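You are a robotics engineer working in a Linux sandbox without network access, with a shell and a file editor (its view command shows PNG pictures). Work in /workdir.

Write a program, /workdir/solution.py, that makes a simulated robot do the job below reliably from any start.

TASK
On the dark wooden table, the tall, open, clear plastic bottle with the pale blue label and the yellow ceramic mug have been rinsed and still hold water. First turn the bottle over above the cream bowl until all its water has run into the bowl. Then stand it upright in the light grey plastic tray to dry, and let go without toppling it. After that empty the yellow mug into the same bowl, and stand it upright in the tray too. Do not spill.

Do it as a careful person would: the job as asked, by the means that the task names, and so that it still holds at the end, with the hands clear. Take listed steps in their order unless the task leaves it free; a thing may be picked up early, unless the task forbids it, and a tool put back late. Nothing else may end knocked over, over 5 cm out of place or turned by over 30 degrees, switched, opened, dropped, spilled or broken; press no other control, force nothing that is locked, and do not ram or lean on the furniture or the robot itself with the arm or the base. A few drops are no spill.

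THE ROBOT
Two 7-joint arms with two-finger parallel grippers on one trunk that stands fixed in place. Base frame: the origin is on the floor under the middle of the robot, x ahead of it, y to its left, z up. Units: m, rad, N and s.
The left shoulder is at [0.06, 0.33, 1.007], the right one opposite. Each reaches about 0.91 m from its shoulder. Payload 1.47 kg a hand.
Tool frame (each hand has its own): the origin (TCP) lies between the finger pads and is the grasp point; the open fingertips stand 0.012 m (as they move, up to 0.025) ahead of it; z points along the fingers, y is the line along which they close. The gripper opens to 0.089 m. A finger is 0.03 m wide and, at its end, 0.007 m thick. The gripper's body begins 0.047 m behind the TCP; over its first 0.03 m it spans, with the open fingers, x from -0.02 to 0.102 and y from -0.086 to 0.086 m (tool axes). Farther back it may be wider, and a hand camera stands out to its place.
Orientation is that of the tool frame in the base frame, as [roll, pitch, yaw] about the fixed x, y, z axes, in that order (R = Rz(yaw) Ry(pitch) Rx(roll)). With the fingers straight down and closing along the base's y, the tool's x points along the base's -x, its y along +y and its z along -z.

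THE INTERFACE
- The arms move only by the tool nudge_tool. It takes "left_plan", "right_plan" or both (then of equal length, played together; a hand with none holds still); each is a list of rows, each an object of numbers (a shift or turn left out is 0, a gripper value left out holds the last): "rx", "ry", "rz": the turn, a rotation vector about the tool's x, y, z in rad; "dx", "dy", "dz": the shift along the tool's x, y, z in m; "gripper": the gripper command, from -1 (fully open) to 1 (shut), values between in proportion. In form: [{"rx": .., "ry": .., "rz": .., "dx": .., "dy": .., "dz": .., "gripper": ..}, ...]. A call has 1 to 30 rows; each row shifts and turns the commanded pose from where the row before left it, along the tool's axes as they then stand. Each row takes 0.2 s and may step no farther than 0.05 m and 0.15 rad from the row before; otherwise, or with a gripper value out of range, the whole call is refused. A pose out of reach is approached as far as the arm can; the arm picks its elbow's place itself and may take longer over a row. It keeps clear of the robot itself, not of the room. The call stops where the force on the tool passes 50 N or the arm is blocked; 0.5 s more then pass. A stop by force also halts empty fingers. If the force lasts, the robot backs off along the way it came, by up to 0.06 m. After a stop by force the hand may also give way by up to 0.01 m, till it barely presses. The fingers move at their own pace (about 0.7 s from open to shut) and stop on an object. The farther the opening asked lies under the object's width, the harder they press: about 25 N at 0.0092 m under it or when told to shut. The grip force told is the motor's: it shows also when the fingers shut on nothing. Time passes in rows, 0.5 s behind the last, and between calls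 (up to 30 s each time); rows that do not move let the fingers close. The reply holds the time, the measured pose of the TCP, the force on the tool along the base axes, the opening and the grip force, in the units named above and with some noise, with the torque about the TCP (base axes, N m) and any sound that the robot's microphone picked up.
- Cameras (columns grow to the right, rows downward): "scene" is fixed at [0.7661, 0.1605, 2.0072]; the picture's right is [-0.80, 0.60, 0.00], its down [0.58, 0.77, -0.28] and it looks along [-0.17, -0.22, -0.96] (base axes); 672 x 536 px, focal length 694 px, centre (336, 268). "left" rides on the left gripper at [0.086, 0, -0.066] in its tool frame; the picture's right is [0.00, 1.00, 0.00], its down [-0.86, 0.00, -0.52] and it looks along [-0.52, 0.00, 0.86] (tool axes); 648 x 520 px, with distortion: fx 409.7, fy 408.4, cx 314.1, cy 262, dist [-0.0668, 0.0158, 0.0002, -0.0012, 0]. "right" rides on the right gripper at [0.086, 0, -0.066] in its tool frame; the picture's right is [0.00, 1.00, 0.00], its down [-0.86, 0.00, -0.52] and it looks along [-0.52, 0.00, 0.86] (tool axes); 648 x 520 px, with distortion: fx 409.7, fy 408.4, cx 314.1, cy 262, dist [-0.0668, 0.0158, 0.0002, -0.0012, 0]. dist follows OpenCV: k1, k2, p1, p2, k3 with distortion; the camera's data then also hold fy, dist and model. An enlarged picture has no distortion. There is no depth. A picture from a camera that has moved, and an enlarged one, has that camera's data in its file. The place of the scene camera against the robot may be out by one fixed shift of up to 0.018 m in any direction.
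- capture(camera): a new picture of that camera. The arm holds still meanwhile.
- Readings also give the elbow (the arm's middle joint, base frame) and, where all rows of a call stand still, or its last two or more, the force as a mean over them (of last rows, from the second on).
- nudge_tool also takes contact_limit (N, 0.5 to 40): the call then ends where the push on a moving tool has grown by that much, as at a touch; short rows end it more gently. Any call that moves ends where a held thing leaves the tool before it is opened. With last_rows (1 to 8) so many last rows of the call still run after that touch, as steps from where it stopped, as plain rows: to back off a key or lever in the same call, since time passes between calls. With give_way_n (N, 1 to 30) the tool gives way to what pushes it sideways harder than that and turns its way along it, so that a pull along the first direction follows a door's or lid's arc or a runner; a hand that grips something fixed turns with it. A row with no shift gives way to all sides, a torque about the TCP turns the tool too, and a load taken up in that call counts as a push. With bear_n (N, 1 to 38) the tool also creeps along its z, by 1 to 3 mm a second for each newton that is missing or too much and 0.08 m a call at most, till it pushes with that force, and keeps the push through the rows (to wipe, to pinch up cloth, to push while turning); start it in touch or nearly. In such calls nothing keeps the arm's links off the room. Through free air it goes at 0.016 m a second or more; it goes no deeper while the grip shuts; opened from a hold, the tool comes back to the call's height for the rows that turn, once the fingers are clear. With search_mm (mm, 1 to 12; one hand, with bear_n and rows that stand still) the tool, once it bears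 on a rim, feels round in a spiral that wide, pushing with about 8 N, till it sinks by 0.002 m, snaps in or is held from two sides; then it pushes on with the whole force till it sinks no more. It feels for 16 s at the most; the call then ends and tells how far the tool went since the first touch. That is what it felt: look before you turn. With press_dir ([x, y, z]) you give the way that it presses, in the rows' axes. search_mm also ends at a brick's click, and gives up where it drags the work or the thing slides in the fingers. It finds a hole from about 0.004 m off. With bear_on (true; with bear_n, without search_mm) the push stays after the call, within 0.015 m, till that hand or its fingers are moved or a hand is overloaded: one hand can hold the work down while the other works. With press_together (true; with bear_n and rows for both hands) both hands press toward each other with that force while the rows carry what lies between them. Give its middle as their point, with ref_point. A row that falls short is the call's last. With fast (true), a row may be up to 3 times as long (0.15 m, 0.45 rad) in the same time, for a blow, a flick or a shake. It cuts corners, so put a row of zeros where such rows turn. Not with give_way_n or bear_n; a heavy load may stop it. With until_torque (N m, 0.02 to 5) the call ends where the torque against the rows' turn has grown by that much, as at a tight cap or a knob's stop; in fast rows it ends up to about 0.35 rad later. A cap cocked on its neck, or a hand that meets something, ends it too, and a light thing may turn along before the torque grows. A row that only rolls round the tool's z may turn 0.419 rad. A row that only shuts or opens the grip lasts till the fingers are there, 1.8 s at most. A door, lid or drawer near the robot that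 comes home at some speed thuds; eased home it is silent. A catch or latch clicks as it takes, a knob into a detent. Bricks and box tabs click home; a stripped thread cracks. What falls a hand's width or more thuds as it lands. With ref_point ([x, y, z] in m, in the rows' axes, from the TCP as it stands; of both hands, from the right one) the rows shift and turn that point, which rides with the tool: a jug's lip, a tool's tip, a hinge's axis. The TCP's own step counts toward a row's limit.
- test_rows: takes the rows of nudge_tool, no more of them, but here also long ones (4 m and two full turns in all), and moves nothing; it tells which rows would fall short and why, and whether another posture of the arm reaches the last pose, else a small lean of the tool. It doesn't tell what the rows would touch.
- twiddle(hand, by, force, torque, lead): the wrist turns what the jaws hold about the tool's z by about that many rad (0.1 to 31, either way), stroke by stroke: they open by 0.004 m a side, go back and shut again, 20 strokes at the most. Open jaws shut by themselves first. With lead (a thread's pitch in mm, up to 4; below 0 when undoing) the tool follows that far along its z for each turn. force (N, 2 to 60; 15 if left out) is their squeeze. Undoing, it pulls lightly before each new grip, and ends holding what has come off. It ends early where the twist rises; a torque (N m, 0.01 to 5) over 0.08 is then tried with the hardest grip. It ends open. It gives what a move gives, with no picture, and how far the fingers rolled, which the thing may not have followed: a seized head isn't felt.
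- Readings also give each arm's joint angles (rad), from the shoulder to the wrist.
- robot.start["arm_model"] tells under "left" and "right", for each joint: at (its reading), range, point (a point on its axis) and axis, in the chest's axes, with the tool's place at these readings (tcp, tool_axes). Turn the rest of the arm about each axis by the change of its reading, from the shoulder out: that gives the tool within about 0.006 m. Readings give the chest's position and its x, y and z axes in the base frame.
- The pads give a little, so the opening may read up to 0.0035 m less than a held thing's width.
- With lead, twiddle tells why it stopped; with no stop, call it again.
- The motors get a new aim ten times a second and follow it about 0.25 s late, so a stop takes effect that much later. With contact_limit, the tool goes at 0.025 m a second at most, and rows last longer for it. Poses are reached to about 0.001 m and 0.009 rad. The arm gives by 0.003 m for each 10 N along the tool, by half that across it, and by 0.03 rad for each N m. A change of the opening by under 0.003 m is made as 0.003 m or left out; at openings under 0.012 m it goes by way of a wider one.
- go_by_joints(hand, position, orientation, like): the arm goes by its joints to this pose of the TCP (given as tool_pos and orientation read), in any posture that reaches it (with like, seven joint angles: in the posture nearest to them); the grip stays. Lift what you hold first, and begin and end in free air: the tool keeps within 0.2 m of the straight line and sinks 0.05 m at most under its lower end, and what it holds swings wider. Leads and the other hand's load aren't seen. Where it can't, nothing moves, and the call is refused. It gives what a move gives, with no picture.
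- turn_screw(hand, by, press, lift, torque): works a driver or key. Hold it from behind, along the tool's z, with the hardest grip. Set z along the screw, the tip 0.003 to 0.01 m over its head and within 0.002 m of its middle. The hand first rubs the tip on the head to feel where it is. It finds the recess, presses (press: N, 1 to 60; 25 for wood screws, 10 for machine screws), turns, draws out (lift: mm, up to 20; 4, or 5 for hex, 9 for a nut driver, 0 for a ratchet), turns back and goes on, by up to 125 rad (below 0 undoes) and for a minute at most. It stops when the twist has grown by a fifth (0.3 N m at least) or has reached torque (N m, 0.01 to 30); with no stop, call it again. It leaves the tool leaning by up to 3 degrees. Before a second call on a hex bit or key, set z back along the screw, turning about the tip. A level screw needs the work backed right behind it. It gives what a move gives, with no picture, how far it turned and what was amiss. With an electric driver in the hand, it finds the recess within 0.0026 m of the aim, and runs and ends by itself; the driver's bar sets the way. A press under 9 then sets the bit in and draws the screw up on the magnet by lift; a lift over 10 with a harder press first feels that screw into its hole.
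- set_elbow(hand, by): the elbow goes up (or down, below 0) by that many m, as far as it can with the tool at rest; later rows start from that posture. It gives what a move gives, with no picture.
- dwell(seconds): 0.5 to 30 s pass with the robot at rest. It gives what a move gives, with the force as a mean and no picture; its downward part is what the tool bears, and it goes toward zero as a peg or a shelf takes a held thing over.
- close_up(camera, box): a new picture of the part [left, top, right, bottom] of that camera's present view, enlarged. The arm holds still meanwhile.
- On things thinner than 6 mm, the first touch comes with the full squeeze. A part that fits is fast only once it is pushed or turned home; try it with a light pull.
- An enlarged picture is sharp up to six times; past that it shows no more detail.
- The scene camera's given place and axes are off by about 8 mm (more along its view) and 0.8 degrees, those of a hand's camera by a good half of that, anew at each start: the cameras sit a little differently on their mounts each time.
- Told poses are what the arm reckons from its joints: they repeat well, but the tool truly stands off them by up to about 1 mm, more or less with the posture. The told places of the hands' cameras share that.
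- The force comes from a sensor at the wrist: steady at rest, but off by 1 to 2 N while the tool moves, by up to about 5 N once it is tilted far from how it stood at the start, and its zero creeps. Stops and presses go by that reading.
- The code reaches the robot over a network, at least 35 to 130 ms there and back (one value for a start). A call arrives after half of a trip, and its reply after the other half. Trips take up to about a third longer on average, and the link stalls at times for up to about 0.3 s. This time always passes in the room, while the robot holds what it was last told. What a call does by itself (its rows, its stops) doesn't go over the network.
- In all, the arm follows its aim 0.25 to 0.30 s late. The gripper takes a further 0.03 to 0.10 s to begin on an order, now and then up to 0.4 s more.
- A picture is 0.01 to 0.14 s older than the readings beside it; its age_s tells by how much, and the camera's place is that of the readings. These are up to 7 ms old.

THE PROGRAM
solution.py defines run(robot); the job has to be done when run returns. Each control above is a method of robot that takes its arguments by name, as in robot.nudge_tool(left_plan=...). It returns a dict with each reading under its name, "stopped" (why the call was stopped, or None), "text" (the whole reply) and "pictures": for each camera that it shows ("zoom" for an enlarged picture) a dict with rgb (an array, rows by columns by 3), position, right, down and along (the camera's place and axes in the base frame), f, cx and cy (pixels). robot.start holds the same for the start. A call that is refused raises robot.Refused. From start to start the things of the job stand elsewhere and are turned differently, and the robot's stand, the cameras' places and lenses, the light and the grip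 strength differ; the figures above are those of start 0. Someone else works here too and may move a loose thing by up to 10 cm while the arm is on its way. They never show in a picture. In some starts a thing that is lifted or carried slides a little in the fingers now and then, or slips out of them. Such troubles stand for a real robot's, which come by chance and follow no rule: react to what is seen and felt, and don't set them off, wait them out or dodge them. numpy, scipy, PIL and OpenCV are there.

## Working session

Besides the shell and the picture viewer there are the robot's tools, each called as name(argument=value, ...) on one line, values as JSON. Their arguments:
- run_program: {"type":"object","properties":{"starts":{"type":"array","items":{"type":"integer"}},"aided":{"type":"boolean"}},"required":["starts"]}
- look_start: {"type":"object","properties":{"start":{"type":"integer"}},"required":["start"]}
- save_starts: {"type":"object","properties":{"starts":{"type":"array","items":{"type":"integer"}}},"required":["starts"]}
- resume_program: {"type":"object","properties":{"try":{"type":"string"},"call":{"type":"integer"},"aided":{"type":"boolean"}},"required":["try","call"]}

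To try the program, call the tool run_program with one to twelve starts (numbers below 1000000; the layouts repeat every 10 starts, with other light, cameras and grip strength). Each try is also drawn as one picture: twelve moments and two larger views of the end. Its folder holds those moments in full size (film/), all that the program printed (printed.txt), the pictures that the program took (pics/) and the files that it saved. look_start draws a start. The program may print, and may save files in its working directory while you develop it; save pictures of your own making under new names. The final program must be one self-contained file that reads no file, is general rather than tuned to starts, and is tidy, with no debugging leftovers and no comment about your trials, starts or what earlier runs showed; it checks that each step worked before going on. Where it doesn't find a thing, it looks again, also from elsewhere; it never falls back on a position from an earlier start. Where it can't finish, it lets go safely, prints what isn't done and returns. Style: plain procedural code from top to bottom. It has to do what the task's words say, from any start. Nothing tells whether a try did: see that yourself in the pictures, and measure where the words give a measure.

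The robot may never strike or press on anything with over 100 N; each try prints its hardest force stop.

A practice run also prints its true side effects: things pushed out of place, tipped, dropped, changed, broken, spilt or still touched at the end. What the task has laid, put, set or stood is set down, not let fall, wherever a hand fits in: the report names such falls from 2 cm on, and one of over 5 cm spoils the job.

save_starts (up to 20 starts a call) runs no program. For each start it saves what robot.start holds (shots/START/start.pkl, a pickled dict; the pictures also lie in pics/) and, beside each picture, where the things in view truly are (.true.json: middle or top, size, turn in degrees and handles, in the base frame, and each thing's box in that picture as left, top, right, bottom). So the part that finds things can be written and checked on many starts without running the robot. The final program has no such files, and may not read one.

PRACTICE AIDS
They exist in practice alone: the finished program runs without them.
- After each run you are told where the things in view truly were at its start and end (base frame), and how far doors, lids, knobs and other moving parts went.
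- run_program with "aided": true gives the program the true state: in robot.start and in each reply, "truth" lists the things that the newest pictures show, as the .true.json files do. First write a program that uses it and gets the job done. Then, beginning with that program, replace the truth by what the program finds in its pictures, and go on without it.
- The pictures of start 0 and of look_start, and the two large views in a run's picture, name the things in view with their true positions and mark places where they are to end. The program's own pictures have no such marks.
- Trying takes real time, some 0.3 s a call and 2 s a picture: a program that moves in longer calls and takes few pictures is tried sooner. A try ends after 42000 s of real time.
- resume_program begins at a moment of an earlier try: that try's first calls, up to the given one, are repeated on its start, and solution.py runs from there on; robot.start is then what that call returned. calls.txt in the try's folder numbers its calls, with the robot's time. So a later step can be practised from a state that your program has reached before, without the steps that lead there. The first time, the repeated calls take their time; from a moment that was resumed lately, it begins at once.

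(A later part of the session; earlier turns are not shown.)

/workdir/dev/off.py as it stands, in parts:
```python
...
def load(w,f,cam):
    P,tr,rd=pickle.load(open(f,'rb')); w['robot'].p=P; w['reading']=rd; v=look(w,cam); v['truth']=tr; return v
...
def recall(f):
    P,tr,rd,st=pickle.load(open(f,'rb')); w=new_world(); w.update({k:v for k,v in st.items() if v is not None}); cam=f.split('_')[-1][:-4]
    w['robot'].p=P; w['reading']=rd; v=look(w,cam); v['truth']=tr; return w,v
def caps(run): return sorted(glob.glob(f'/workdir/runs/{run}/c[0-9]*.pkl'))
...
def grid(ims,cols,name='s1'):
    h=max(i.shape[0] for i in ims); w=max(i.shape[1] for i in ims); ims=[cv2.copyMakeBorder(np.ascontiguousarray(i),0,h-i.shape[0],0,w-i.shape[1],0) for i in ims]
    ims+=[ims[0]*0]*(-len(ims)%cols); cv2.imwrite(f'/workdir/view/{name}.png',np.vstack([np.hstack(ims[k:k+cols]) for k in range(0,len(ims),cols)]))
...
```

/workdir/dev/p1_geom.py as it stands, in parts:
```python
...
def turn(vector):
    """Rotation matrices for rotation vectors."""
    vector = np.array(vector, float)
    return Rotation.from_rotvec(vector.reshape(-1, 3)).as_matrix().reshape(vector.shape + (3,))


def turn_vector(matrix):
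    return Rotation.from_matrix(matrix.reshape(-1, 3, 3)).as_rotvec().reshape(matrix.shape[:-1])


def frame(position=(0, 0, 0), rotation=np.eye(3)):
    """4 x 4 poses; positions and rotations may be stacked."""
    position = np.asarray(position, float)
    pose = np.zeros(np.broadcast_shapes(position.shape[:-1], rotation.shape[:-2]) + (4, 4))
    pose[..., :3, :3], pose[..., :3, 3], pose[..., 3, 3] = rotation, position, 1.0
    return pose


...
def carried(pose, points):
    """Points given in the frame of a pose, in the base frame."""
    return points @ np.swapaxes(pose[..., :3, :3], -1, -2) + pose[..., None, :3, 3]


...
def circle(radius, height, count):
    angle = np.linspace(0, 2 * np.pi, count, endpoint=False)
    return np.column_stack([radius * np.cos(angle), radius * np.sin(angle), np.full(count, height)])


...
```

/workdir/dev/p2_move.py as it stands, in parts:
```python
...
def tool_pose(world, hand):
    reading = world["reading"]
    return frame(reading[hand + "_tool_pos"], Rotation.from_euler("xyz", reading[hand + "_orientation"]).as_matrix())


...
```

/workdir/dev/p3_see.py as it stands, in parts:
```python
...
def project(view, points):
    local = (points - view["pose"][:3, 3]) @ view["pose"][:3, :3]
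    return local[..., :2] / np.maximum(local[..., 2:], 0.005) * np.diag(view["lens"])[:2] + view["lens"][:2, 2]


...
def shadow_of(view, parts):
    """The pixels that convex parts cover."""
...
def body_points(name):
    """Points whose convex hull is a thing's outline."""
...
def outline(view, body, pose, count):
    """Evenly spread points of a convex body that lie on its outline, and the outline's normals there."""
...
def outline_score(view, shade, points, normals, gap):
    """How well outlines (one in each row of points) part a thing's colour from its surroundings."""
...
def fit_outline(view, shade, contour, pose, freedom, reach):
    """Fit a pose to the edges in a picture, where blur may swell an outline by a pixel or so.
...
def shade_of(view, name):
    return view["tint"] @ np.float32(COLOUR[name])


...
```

```bash
cd /workdir/dev && cat t29.py && cat off.py && cat summ.py && cat t23.py && cat t14.py && ls ../runs | tail -30
```

```text
import off
from off import *
import collections
MODE=sys.argv[1]
def held_pose(view,name,tool,hold,fresh):
    body=body_points(name); body=carried(hold,body[body[:,2]<0.19])
    shade=shade_of(view,name)
    if name=='mug': shade=np.clip(shade,-0.2,float(sys.argv[2]))
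    if name=='bottle' and MODE!='blue':
        own=np.nanmedian(view['tint'][shadow_of(view,[carried(tool,body)])>0],0)
        shade=(0.5*shade if MODE=='both' else 0)-0.7*np.log(np.linalg.norm(view['tint']-own,axis=2)/0.25+1)
    shifts=np.mgrid[-0.04:0.041:0.002,0:1,-0.008:0.0081:0.001].reshape(3,-1).T if fresh else np.outer(np.arange(-0.04,0.041,0.002),[1,0,0])
    fits=[]
    for p in [0] if fresh else np.arange(-0.4,0.41,0.02):
        turned=tool@frame(rotation=turn([0,p,0])); points,normals=outline(view,body,turned,150)
        placed=carried(turned,points+shifts[:,None])
        pixels=project(view,placed); offset=(1+0.001*pixels_per_metre(view,placed))[...,None]*normals
        step=np.clip(sample(shade,pixels-offset)-sample(shade,pixels+offset),-0.3,0.4)
        scores=np.nansum(step,1)/np.maximum(np.isfinite(step).sum(1),60)
        fits.append((scores.max(),turned@frame(shifts[scores.argmax()])))
    out=[]
    for s,g in sorted(fits,key=lambda f:-f[0])[:3]:
        pose,iv,ag=fit_outline(view,shade,lambda pose:outline(view,body,pose,200),g,np.diag([.01,0,.01,0,.1,0])[[0,2] if fresh else [0,4]],0.002)
        out.append((ag*min(1,iv/0.3),iv,np.linalg.inv(tool)@pose@hold))
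    return max(out,key=lambda o:o[0])
rng=np.random.default_rng(0); R=collections.defaultdict(list); ims=[]
rp=off.robot_parts; off.robot_parts=lambda w,h:[] if h==cam else rp(w,h)
for run in sorted(glob.glob('/workdir/runs/01[23]_start*')):
    last=None
    for f in caps(run.split('/')[-1]):
        if 'scene' in f: continue
        P,tr,rd,st=pickle.load(open(f,'rb')); cam=f.split('_')[-1][:-4]
        if cam not in st['held']: continue
        n=st['held'][cam]; w,v=recall(f); tool=tool_pose(w,cam); fresh=last is None or not np.allclose(last,w['hold']); last=w['hold']
        belief=w['hold'] if fresh else frame([rng.uniform(-.02,.02),0,0])@frame(rotation=turn([0,rng.uniform(-.25,.25),0]))@ref
        t=time.time(); ag,iv,H=held_pose(v,n,tool,belief,fresh); D=H@np.linalg.inv(w['hold'] if fresh else ref)
        if fresh: ref=H
        R[n,fresh].append((ag,iv,D[0,3]*1000,D[2,3]*1000,np.degrees(turn_vector(D[:3,:3])[1]),time.time()-t))
        im=v['rgb'][...,::-1].copy(); b=body_points(n)
        for u in project(v,carried(tool@H,outline(v,b[b[:,2]<0.19],tool@H,200)[0])): cv2.circle(im,tuple(int(x) for x in u),3,(255,0,255),-1)
        ims.append((-abs(R[n,fresh][-1][4]),cv2.resize(im,None,fx=0.5,fy=0.5,interpolation=cv2.INTER_AREA)))
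np.set_printoptions(precision=2)
for n in R:
    a=np.array(R[n]); print(MODE,n,len(a),*[f'{k}{np.percentile(a[:,i],[0,10,50,90,100])}' for i,k in enumerate(['sure','iv','dx','dz','pitch'])])
ims.sort(key=lambda i:i[0]); grid([i[1] for i in ims[:8]],4,'s_'+MODE)
import pickle,time,glob,warnings,sys
for f in ['p1_geom.py','p2_move.py','p3_see.py','p4_plan.py','p5_act.py']: exec(open('/workdir/dev/'+f).read())
np.set_printoptions(precision=4,suppress=True,linewidth=190)
START=pickle.load(open('/workdir/shots/0/start.pkl','rb'))
KEY={'bottle':'rubbing alcohol bottle','mug':'yellow mug','bowl':'prep bowl','tray':'takeout tray'}
class Fake:
    Refused=KeyError
    def test_rows(self,**k): return {'text':'every row is in reach'}
    def capture(self,camera): return {'pictures':{camera:self.p}}
def new_world(): return dict(robot=Fake(),arms={h:arm_model(START,h) for h in HANDS},mount={c:np.eye(4) for c in ('left','right','scene')},wood={},things={},held={},poured=[],levels={})
def load(w,f,cam):
    P,tr,rd=pickle.load(open(f,'rb')); w['robot'].p=P; w['reading']=rd; v=look(w,cam); v['truth']=tr; return v
def true_pose(tr,name):
    for t in tr:
        if t['name']==KEY[name]: return upright([t['centre'][0],t['centre'][1],t['foot_top_z'][0]],np.radians(t['yaw']))@frame([-0.0195*(name=='mug'),0,0])
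def draw(im,view,name,pose,col=(255,0,255),k=1):
    pts,_=outline(view,body_points(name),pose,80)
    for u in project(view,carried(pose,pts)): cv2.circle(im,(int(round((u[0]+.5)*k-.5)),int(round((u[1]+.5)*k-.5))),1,col,-1)
def survey_views(i):
    w=new_world(); V={}
    for h in HANDS:
        V[h]=[load(w,f'/workdir/runs/006_start{i}/{h}{k}.pkl',h) for k in range(3)]
        w['agree'+h]=calibrate_hand_camera(w,h,V[h])
    V['scene']=[load(w,f'/workdir/runs/006_start{i}/scene.pkl','scene')]
    return w,V

def crop(view,name,pose,size=330,extra=None):
    px=project(view,carried(pose,body_points(name))); c=(px.min(0)+px.max(0))/2; half=(px.max(0)-px.min(0)).max()/2*1.3; k=size/2/half
    M=np.array([[k,0,size/2-k*c[0]],[0,k,size/2-k*c[1]]]); im=cv2.warpAffine(view['rgb'],M,(size,size),flags=cv2.INTER_CUBIC)[...,::-1].copy()
    pts=outline(view,body_points(name),pose,50)[0]
    if extra is not None: pts=np.vstack([pts,extra])
    for u in project(view,carried(pose,pts)): cv2.circle(im,tuple(int(round(x)) for x in M@[u[0],u[1],1]),1,(255,0,255),-1)
    return im
def recall(f):
    P,tr,rd,st=pickle.load(open(f,'rb')); w=new_world(); w.update({k:v for k,v in st.items() if v is not None}); cam=f.split('_')[-1][:-4]
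    w['robot'].p=P; w['reading']=rd; v=look(w,cam); v['truth']=tr; return w,v
def caps(run): return sorted(glob.glob(f'/workdir/runs/{run}/c[0-9]*.pkl'))
def mapim(H,things):
    im=cv2.applyColorMap(np.clip(np.sqrt(H/0.35)*255,0,255).astype('u1'),cv2.COLORMAP_JET); im[H==0]=255
    for n,T in things.items():
        b=np.column_stack(cells(carried(T,body_points(n))))[:,::-1].astype('i4')
        cv2.polylines(im,[cv2.convexHull(b.copy())],True,(0,0,0))
    return im[130:460,100:560][::-1,::-1]
def grid(ims,cols,name='s1'):
    h=max(i.shape[0] for i in ims); w=max(i.shape[1] for i in ims); ims=[cv2.copyMakeBorder(np.ascontiguousarray(i),0,h-i.shape[0],0,w-i.shape[1],0) for i in ims]
    ims+=[ims[0]*0]*(-len(ims)%cols); cv2.imwrite(f'/workdir/view/{name}.png',np.vstack([np.hstack(ims[k:k+cols]) for k in range(0,len(ims),cols)]))
def resurvey(run):
    F=caps(run); w=new_world(); series=[]
    for k,h in enumerate(HANDS):
        series.append([load2(w,f) for f in F[4*k:4*k+4]]); calibrate_hand_camera(w,h,series[-1])
    return w,series,F
def load2(w,f):
    P,tr,rd,st=pickle.load(open(f,'rb')); w['robot'].p=P; w['reading']=rd; v=look(w,f.split('_')[-1][:-4]); v['truth']=tr; v['age']=P.get('age_s'); return v
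import sys,re,glob
for d in [a for a in sys.argv[1:] if a!='-v']:
    print('=====',d)
    try: print(open(d+'/printed.txt').read().strip()[-400:])
    except Exception as e: print(e)
    last=None
    for l in open(d+'/log.txt'):
        l=l.rstrip()
        if '!!' in l or '~~' in l or 'test:' in l or 'sound' in l or 'hear' in l: print(re.sub(r'np.float64','',l)[:170])
        elif '##' in l and 'home' not in l and '-v' in sys.argv: print(re.sub(r'np.float64','',l)[:190])
        m=re.search(r'inhand \[(.*?)\] tilt (\d+) vs (\d+)',l)
        if m:
            v=[float(x) for x in m.group(1).split()]
            if max(map(abs,v))>5 or abs(int(m.group(2))-int(m.group(3)))>4:
                if last is None or max(abs(a-b) for a,b in zip(v,last))>2.5: print(l[:10],l[l.index(' op '):][:20],m.group(0)); last=v
        m=re.search(r'== (\w+) .*err \[(.*?)\]',l)
        if m and max(abs(float(x)) for x in m.group(2).split())>12: print(l)
# re-run calibration + fits on stored runs: errors and sureness by camera kind
from off import *
import collections
if os_:=(sys.argv[1:] and sys.argv[1]): exec(open(os_).read())
R=collections.defaultdict(list)
for run in sorted(glob.glob('/workdir/runs/01[01]_start*')):
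    run=run.split('/')[-1]; w,series,F=resurvey(run); views=[s[-1] for s in series]
    for n in COLOUR:
        p=agreed_place(w,views,n,REACH_AREA)
        if p is not None: w['things'][n]=p
    sv=load2(w,F[8]); calibrate_scene_camera(w,sv); T={}
    for f in F[3:4]+F[7:]:
        w2,v=recall(f); v['pose']=v['told']@w['mount'][v['camera']]
        for n in COLOUR:
            p=true_pose(v['truth'] or [],n)
            if p is None or n in w2['held'].values(): continue
            if not np.isfinite(sample(v['tint'],project(v,carried(p,body_points(n))))[:,0]).mean()>0.7: continue
            others=[carried(true_pose(v['truth'],o),vessel_points(o)) for o in GRIP if n not in GRIP and true_pose(v['truth'],o) is not None and o not in w2['held'].values()]
            vv=dict(v,tint=np.where(shadow_of(v,others)[...,None],np.nan,v['tint']))
            s,q=recognise(vv,n,p@frame([0.004,-0.003,0])); d=np.linalg.norm(v['pose'][:3,3]-p[:3,3])
            R[n+('*' if p[2,3]>0.952 else ''),'scene' if d>0.9 else 'far' if d>0.33 else 'near'].append((s,apart(p,q)*1000))
for k in sorted(R):
    a=np.array(R[k]); print(k,len(a),'sure',np.percentile(a[:,0],[0,10,30,50]).round(2),'err',np.percentile(a[:,1],[50,90,100]).round(1))
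exec(open('sim.py').read())
import os
if os.environ.get('SW'): REST=REST+float(os.environ['SW'])*np.array([0.58,-0.1,-0.15,0,-0.55,0.2,0.4])
LOG=[]
def locate(world,name,first=None): pass
def follow_moves(world): pass
def water_rose(world,name): return True
def sight(world,name,first=None): return world['things'][name],[]
def bare_spots(world,hand,name):
    spots=spots_in((0.45, 0.8), (-0.15, 0.151), 0.03); sh=world['shift']; p=spots[:,:2]-sh
    spots=spots[(p[:,0]>0.47+0.05+1.2*(p[:,1]-0.15)**2*(p[:,1]<0.15)*0.5)&(cv2.dilate(height_map(world,[name]),disc(0.05))[cells(spots)]==0)]
    return spots[np.argsort(np.linalg.norm(spots - [0.6, 0.0, TABLE_Z], axis=1))]
def wrap(n,tag):
    f=globals()[n]
    def g(w,hand,*a,**k):
        try: r=f(w,hand,*a,**k)
        except OutOfReach: LOG.append(f'{tag}{hand[0]}:X'); raise
        d=w['debug']; b=d['best']; i=d['usable'][b]
        y=np.degrees(r[1]) if tag=='G' else np.degrees(d.get('yaw',0))
        if tag!='H' or d['total'][b]>1.5: LOG.append(f"{tag}{hand[0]}({y:.0f}{'/%.0f'%np.degrees(d['side']) if tag=='P' else ''} n{np.isfinite(d['total']).sum()} r{d['room'][i]*1000:.0f} a{d['arm_room'][b]*1000:.0f} s{d['spare'][b]:.1f} v{d['steps'][b].max():.2f})")
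        return r
    globals()[n]=g
for n,t in(('plan_grasp','G'),('plan_pour','P'),('plan_set_down','S'),('plan_home','H')): wrap(n,t)
def shuffled(w,rng):
    name=rng.choice(list(KEY))
    for _ in range(200):
        a=rng.uniform(0,6.28); T=frame(rng.uniform(0.04,0.1)*np.array([np.cos(a),np.sin(a),0]))@w['things'][name]
        P=carried(T,body_points(name) if name=='tray' else vessel_points(name)); p=P[:,:2]-w['shift']
        if name=='tray': P=np.vstack([P,(P+np.roll(P,1,0))/2,(P*3+np.roll(P,1,0))/4,(P+3*np.roll(P,1,0))/4])
        if cv2.dilate(height_map(w,[name]),disc(0.012))[cells(P)].max()==0 and (p[:,0]>0.41+0.9*np.minimum(p[:,1]-0.15,0)**2).all():
            LOG.append(f'{name}->{T[:2,3].round(3)}'); w['things'][name]=T; return
for k in map(int,sys.argv[1:]):
    LOG.clear(); w=layout(k%10); w['shift']=w['things']['mug'][:2,3]-[0.57,-0.1695]
    if k>=10: shuffled(w,np.random.default_rng(k))
    try:
        for h in HANDS: go_home(w,h)
        for name in('bottle','mug'):
            w['robot'].name=name; empty_and_stand(w,name)
        res='ok'
    except Trouble as e: res='FAIL '+str(e)
    L=[x for j,x in enumerate(LOG) if not(x.endswith('X') and x in LOG[max(0,j-2):j])]
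    print(k,res,*L,'maxv %.1f'%w['robot'].maxv,flush=True)
008_start30
008_start31
009_start32
009_start38
010_start33
010_start35
011_start34
011_start36
011_start37
011_start39
011_start40
011_start41
011_start42
011_start48
012_start1051
012_start20362
012_start314159
012_start5128
012_start57
012_start777
013_start100
013_start1255
013_start203
013_start304
013_start405
013_start506
013_start611
013_start722
013_start833
013_start944
```

```bash
cd /workdir/dev && cat > t31.py <<'EOF'
from off import *
ims=[]
for run in sys.argv[1:]:
    for f in caps(run):
        if 'scene' in f: continue
        P,tr,rd,st=pickle.load(open(f,'rb')); cam=f.split('_')[-1][:-4]
        if cam in st['held']:
            im=cv2.resize(P['rgb'][...,::-1],None,fx=0.55,fy=0.55,interpolation=cv2.INTER_AREA); cv2.putText(im,f.split('/')[-1],(5,15),0,0.5,(0,0,255)); ims.append(im)
grid(ims,4,'s1'); print(len(ims))
EOF
python t31.py 013_start203 013_start506
```

```text
18
```

View /workdir/view/s1.png

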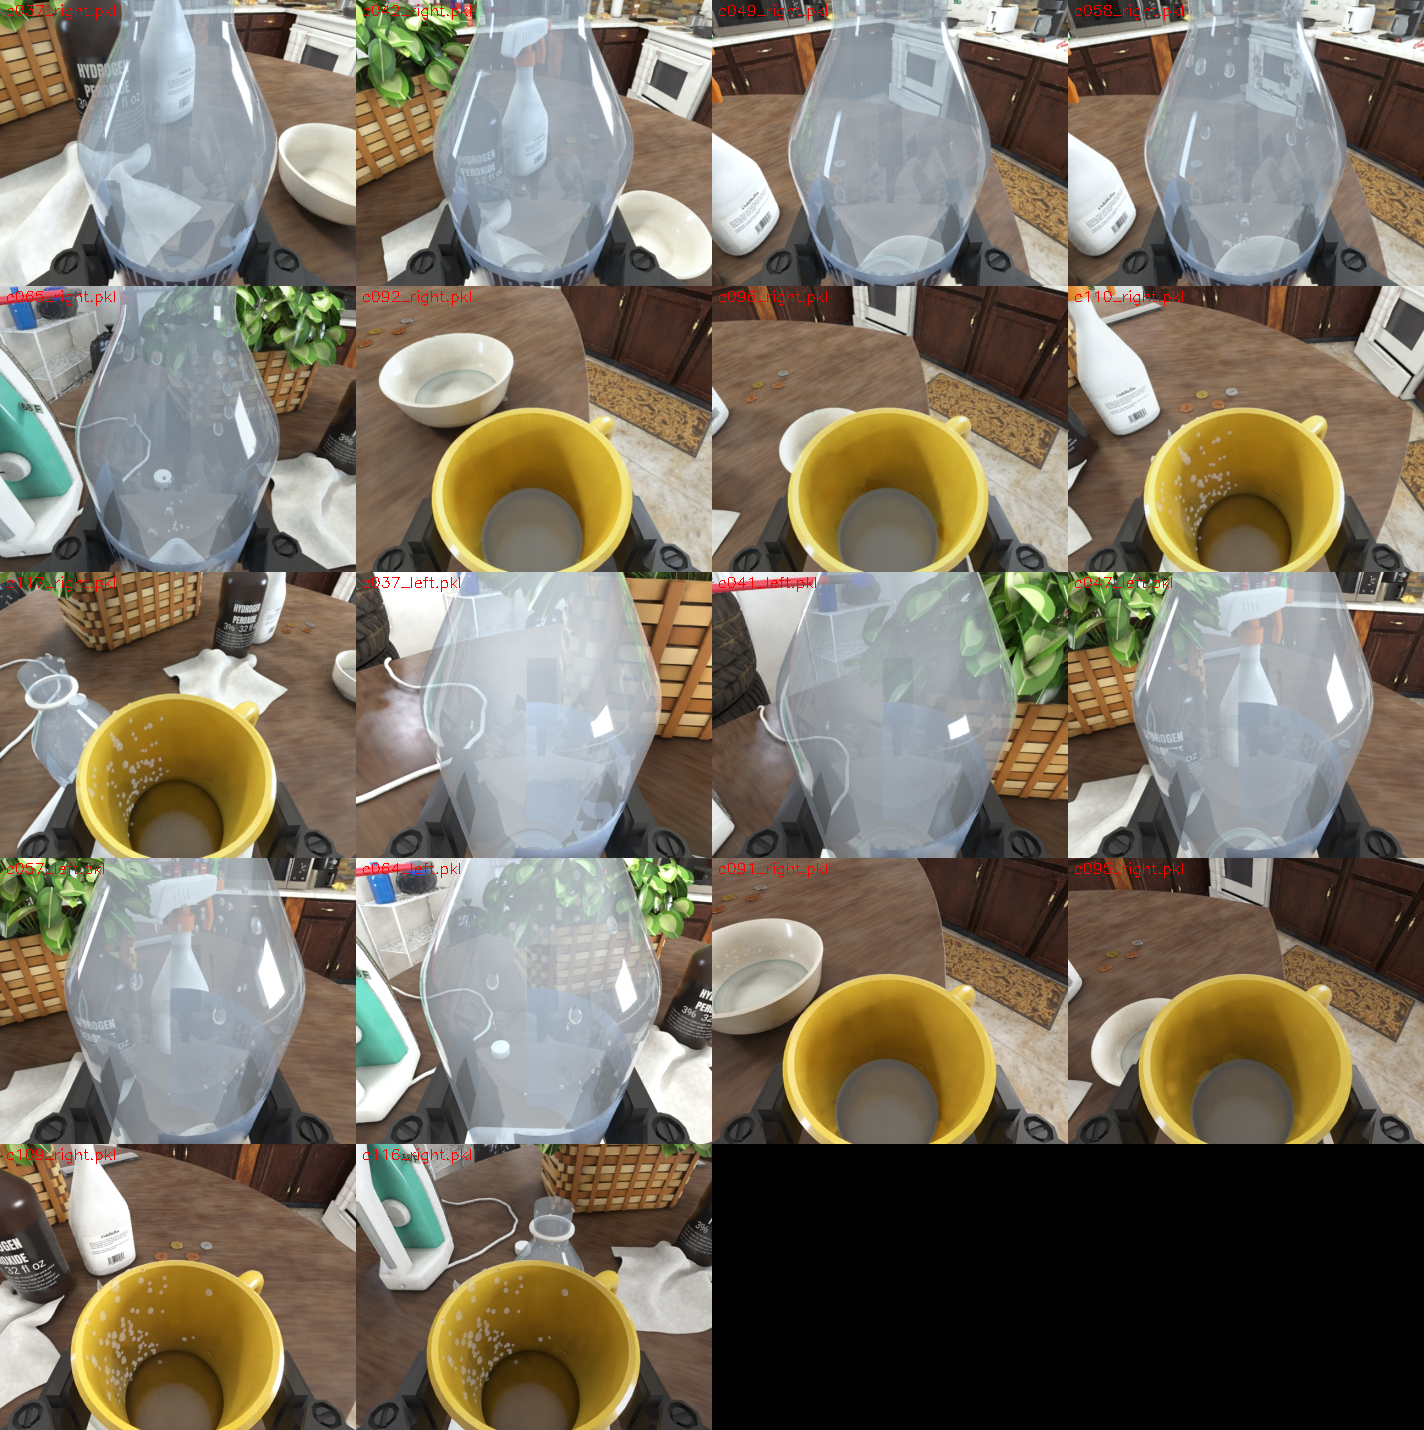

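```bash
cd /workdir/dev && cat > t32.py <<'EOF'
import off
from off import *
import collections
MODE=sys.argv[1]
def slide_seen(view, name, tool, hold):
    body = body_points(name)
    body, shade = carried(hold, body[body[:, 2] < 0.19]), np.minimum(shade_of(view, name), 0.6 if name=='mug' else 9)
    if name == "bottle":
        own = np.nanmedian(view["tint"][shadow_of(view, [carried(tool, body)]) > 0], 0)
        shade = 0.5 * shade - 0.7 * np.log(4 * np.linalg.norm(view["tint"] - own, axis=2) + 1)
    shifts, guesses = np.outer(np.arange(-0.04, 0.041, 0.002), [1, 0, 0]), []
    for pitch in np.arange(-0.4, 0.41, 0.02) if name == "bottle" else [0.0]:
        turned = tool @ frame(rotation=turn([0, pitch, 0]))
        points, normals = outline(view, body, turned, 150)
        scores = outline_score(view, shade+2, carried(turned, points + shifts[:, None]), normals, 0.001)
        guesses.append((scores.max(), turned @ frame(shifts[scores.argmax()])))
    freedom = np.diag([0.01, 0, 0, 0, 0.1, 0])[[0, 4] if name == "bottle" else [0]]
    fits = [fit_outline(view, shade, lambda pose: outline(view, body, pose, 200), guess, freedom, 0.002)
            for _, guess in sorted(guesses, key=lambda guess: -guess[0])[:3]]
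    pose, in_view, agreement = max(fits, key=lambda fit: fit[2] * min(1.0, fit[1] / 0.3))
    return agreement * min(1.0, in_view / 0.3), in_view, np.linalg.inv(tool) @ pose
rng=np.random.default_rng(0); R=collections.defaultdict(list); ims=[]
rp=off.robot_parts; off.robot_parts=(lambda w,h:[] if h==cam else rp(w,h)) if MODE=='nomask' else (lambda w,h: rp(dict(w,held={}),h))
for run in sorted(glob.glob('/workdir/runs/01[23]_start*')):
    for f in caps(run.split('/')[-1]):
        if 'scene' in f: continue
        P,tr,rd,st=pickle.load(open(f,'rb')); cam=f.split('_')[-1][:-4]
        if cam not in st['held']: continue
        n=st['held'][cam]; w,v=recall(f); tool=tool_pose(w,cam)
        belief=frame([rng.uniform(-.02,.02),0,0])@frame(rotation=turn([0,rng.uniform(-.25,.25)*(n=='bottle'),0]))@w['hold']
        t=time.time(); ag,iv,S=slide_seen(v,n,tool,belief); H=S@belief; D=H@np.linalg.inv(w['hold'])
        R[n].append((ag,iv,D[0,3]*1000,D[2,3]*1000,np.degrees(turn_vector(D[:3,:3])[1]),time.time()-t))
        im=v['rgb'][...,::-1].copy(); b=body_points(n); im[np.isnan(v['tint'][...,0])]//=3
        for u in project(v,carried(tool@H,outline(v,b[b[:,2]<0.19],tool@H,200)[0])): cv2.circle(im,tuple(int(x) for x in u),3,(255,0,255),-1)
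        ims.append((-abs(R[n][-1][4]),cv2.resize(im,None,fx=0.5,fy=0.5,interpolation=cv2.INTER_AREA)))
np.set_printoptions(precision=2)
for n in R:
    a=np.array(R[n]); print(MODE,n,len(a),*[f'{k}{np.percentile(a[:,i],[0,10,50,90,100])}' for i,k in enumerate(['sure','iv','dx','dz','pitch','t'])])
ims.sort(key=lambda i:i[0]); grid([i[1] for i in ims[:8]],4,'s_'+MODE)
EOF
nproc; (python t32.py nomask & python t32.py mask & wait) 2>&1 | tail
```

```text
2
nomask bottle 92 sure[0.48 0.61 0.82 0.97 1.  ] iv[0.42 0.45 0.49 0.66 0.68] dx[-6.67 -3.43 -1.78 -0.15  4.37] dz[-1.25 -0.65 -0.    0.45  1.37] pitch[-7.9  -4.79 -1.93  0.28  4.51] t[0.09 0.09 0.1  0.11 0.11]
nomask mug 65 sure[0.49 0.63 0.79 0.93 0.99] iv[0.58 0.6  0.69 0.74 0.76] dx[0.76 1.88 2.9  5.1  5.87] dz[-0. -0.  0.  0.  0.] pitch[-0. -0.  0.  0.  0.] t[0.01 0.02 0.02 0.02 0.02]
mask bottle 92 sure[0.53 0.6  0.82 0.97 1.  ] iv[0.3  0.34 0.38 0.53 0.65] dx[-10.14  -4.42  -2.13  -0.56   4.25] dz[-1.43 -0.78 -0.05  0.9   1.77] pitch[-7.77 -5.32 -1.64  1.32  8.52] t[0.08 0.1  0.11 0.11 0.11]
mask mug 65 sure[0.6  0.77 0.93 0.99 1.  ] iv[0.34 0.34 0.36 0.41 0.43] dx[0.65 2.28 3.1  4.96 5.72] dz[-0. -0.  0.  0.  0.] pitch[-0. -0.  0.  0.  0.] t[0.01 0.02 0.02 0.02 0.03]
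```

```bash
cd /workdir/dev
grep -h -B0 "contact\|touch" ../runs/013_start*/log.txt | sed -E 's/q\[[^]]*\]//' | cut -c1-230 | head -30
```

```text
(no output)
```

```bash
cd /workdir/dev && grep -n -B8 "set_down done" ../runs/013_start203/log.txt | sed -E 's/q\[[^]]*\]//' | cut -c1-200 | head -30; grep -v "^ *[#=~*sq]" ../runs/013_start203/log.txt | sed -E 's/q\[[^]]*\]//' | cut -c1-200 | sed -n 10,50p
```

```text
80- 67 t104 r 20 [0.575 0.259 1.064]  F[-0.2, -1.0, 0.0] op 0.0589 22.2  
81- 68 t107 r 20 [0.575 0.259 1.054]  F[-0.2, -0.9, 1.0] op 0.0589 22.6 stopped in row 11 (right hand): the force on the tool changed by as much as was asked; the commanded pose now lies on the row's 
82- 70 t109 r 3 [0.575 0.259 1.054]  F[-0.3, -1.3, 0.6] op 0.0887 0.0  
83- 72 t112 r 10 [0.479 0.234 1.063]  F[-0.2, -1.1, 0.4] op 0.0887 0.1  
84- 73 t115 r 11 [0.479 0.233 1.31 ]  F[-0.2, -1.3, 0.5] op 0.0887 0.0  
85-  ## home ['right'] n3 tot 0.5 room 0.030 arm 0.147 spare 0.85 step 0.06 {}  0.3s
86-      q 23:[ 1.2 -1.1 -0.4  2.1 -0.7  1.1  0.3]
87- 75 t120 r 17 [ 0.421 -0.29   1.359]  F[-0.5, -0.6, 0.4] op 0.0887 0.1  
88:  ** set_down done, call 75
--
133-119 t179 r 20 [0.5   0.192 1.032]  F[0.0, -1.0, -3.0] op 0.0777 21.8  
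134-120 t182 r 20 [0.499 0.192 1.022]  F[-0.4, -1.2, 0.0] op 0.0777 22.3 stopped in row 10 (right hand): the force on the tool changed by as much as was asked; the commanded pose now lies on the row's
135-122 t184 r 3 [0.499 0.192 1.022]  F[-0.1, -0.8, 0.0] op 0.0887 0.1  
136-124 t187 r 10 [0.405 0.204 1.052]  F[-0.2, -0.9, -0.1] op 0.0887 0.1  
137-125 t190 r 11 [0.406 0.204 1.31 ]  F[-0.1, -0.6, -0.5] op 0.0887 0.1  
138-  ## home ['right'] n3 tot 0.6 room 0.030 arm 0.150 spare 0.50 step 0.07 {}  0.3s
139-      q 23:[ 1.1 -1.1 -0.4  2.1 -0.7  1.1  0.2]
140-127 t194 r 17 [ 0.419 -0.291  1.36 ]  F[-0.3, -0.6, 0.0] op 0.0887 0.0  
141:  ** set_down done, call 128
 19 t28 r 5 [ 0.381 -0.261  1.348]  F[-0.6, -0.9, 0.2] op 0.0887 0.1  
 21 t30 r 4 [ 0.42 -0.29  1.36]  F[-0.3, -0.4, 0.2] op 0.0887 0.0  
  cal right 0.9770114942528736 [-0.902 -2.168 -5.819]
 27 t46 r 14 [0.583 0.004 1.31 ]  F[-0.4, -0.8, 0.2] op 0.0887 0.1  
 29 t49 r 8 [0.582 0.004 1.159]  F[-0.2, -1.0, 0.1] op 0.0887 0.1  
 31 t50 r 6 [0.583 0.004 1.06 ]  F[-0.4, -0.9, -0.3] op 0.0887 0.2  
 33 t52 r 4 [ 0.622 -0.011  1.056]  F[-0.4, -1.4, 0.1] op 0.0887 0.0  
 35 t54 r 7 [ 0.68  -0.026  1.049]  F[-0.5, -0.9, -0.2] op 0.0887 0.2  
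 36 t56 r 3 [ 0.68  -0.026  1.05 ]  F[-0.5, -1.3, 0.1] op 0.0597 24.7  
 38 t58 r 10 [ 0.68  -0.026  1.169]  F[-0.3, -1.1, -0.8] op 0.0597 24.6  
 44 t62 r 6 [ 0.71  -0.115  1.167]  F[-0.2, -1.3, -1.1] op 0.0597 24.2  
 46 t64 r 5 [ 0.731 -0.179  1.167]  F[-0.3, -1.2, -0.8] op 0.0592 24.2  
 50 t68 r 14 [ 0.718 -0.082  1.075]  F[-0.7, 0.1, -1.0] op 0.0592 23.9  
 52 t73 r 20 [ 0.719 -0.078  1.054]  F[-0.4, 0.1, -1.5] op 0.0592 23.9  
 53 t77 r 19 [ 0.721 -0.098  1.091]  F[-0.2, -0.5, -0.4] op 0.0592 23.8  
 54 t80 r 13 [ 0.728 -0.158  1.134]  F[0.0, -0.9, 0.5] op 0.0592 23.5  
 55 t84 r 15 [ 0.728 -0.158  1.134]  F[0.0, -0.9, 0.5] op 0.0592 23.4  
 56 t90 r 30 [ 0.731 -0.178  1.166]  F[-0.3, -1.2, -0.4] op 0.0592 23.6  
 60 t94 r 11 [0.641 0.071 1.171]  F[-0.1, -1.2, -0.3] op 0.0592 23.6  
 62 t97 r 9 [0.574 0.259 1.173]  F[-0.4, -1.4, 0.2] op 0.0589 22.5  
 66 t100 r 7 [0.574 0.259 1.095]  F[-0.1, -1.1, 0.2] op 0.0589 23.0  
 67 t104 r 20 [0.575 0.259 1.064]  F[-0.2, -1.0, 0.0] op 0.0589 22.2  
 68 t107 r 20 [0.575 0.259 1.054]  F[-0.2, -0.9, 1.0] op 0.0589 22.6 stopped in row 11 (right hand): the force on the tool changed by as much as was asked; the commanded pose now lies on the row's lin
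 70 t109 r 3 [0.575 0.259 1.054]  F[-0.3, -1.3, 0.6] op 0.0887 0.0  
 72 t112 r 10 [0.479 0.234 1.063]  F[-0.2, -1.1, 0.4] op 0.0887 0.1  
 73 t115 r 11 [0.479 0.233 1.31 ]  F[-0.2, -1.3, 0.5] op 0.0887 0.0  
 75 t120 r 17 [ 0.421 -0.29   1.359]  F[-0.5, -0.6, 0.4] op 0.0887 0.1  
 82 t125 r 15 [ 0.496 -0.098  1.309]  F[0.2, -1.0, 0.0] op 0.0887 0.0  
 84 t127 r 8 [ 0.5   -0.1    1.152]  F[-0.2, -1.0, -0.3] op 0.0887 0.0  
 86 t129 r 6 [ 0.499 -0.098  1.046]  F[0.1, -1.3, -0.1] op 0.0887 0.1  
 88 t130 r 4 [ 0.526 -0.124  1.035]  F[-0.1, -0.8, -0.3] op 0.0887 0.0  
 90 t132 r 7 [ 0.567 -0.165  1.017]  F[-0.3, -1.3, -0.1] op 0.0887 0.0  
 91 t134 r 3 [ 0.566 -0.165  1.017]  F[-1.0, -1.2, -0.3] op 0.0783 24.8  
 93 t137 r 10 [ 0.567 -0.165  1.137]  F[-0.2, -0.9, -3.9] op 0.0783 24.8  
 98 t141 r 6 [ 0.642 -0.218  1.135]  F[-0.5, -0.7, -3.5] op 0.0783 25.0  
100 t142 r 5 [ 0.695 -0.256  1.133]  F[-0.3, -1.3, -3.4] op 0.0783 24.4  
102 t145 r 10 [ 0.69  -0.263  1.11 ]  F[-0.2, -0.7, -3.7] op 0.0783 25.0  
104 t150 r 20 [ 0.694 -0.256  1.075]  F[0.0, -0.6, -3.6] op 0.0783 24.8  
105 t154 r 20 [ 0.706 -0.243  1.073]  F[0.1, -0.7, -3.3] op 0.0783 24.6  
106 t157 r 9 [ 0.716 -0.228  1.072]  F[0.5, -1.1, -3.0] op 0.0783 25.0  
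107 t160 r 15 [ 0.716 -0.228  1.072]  F[0.0, -1.1, -3.2] op 0.0783 24.5  
```

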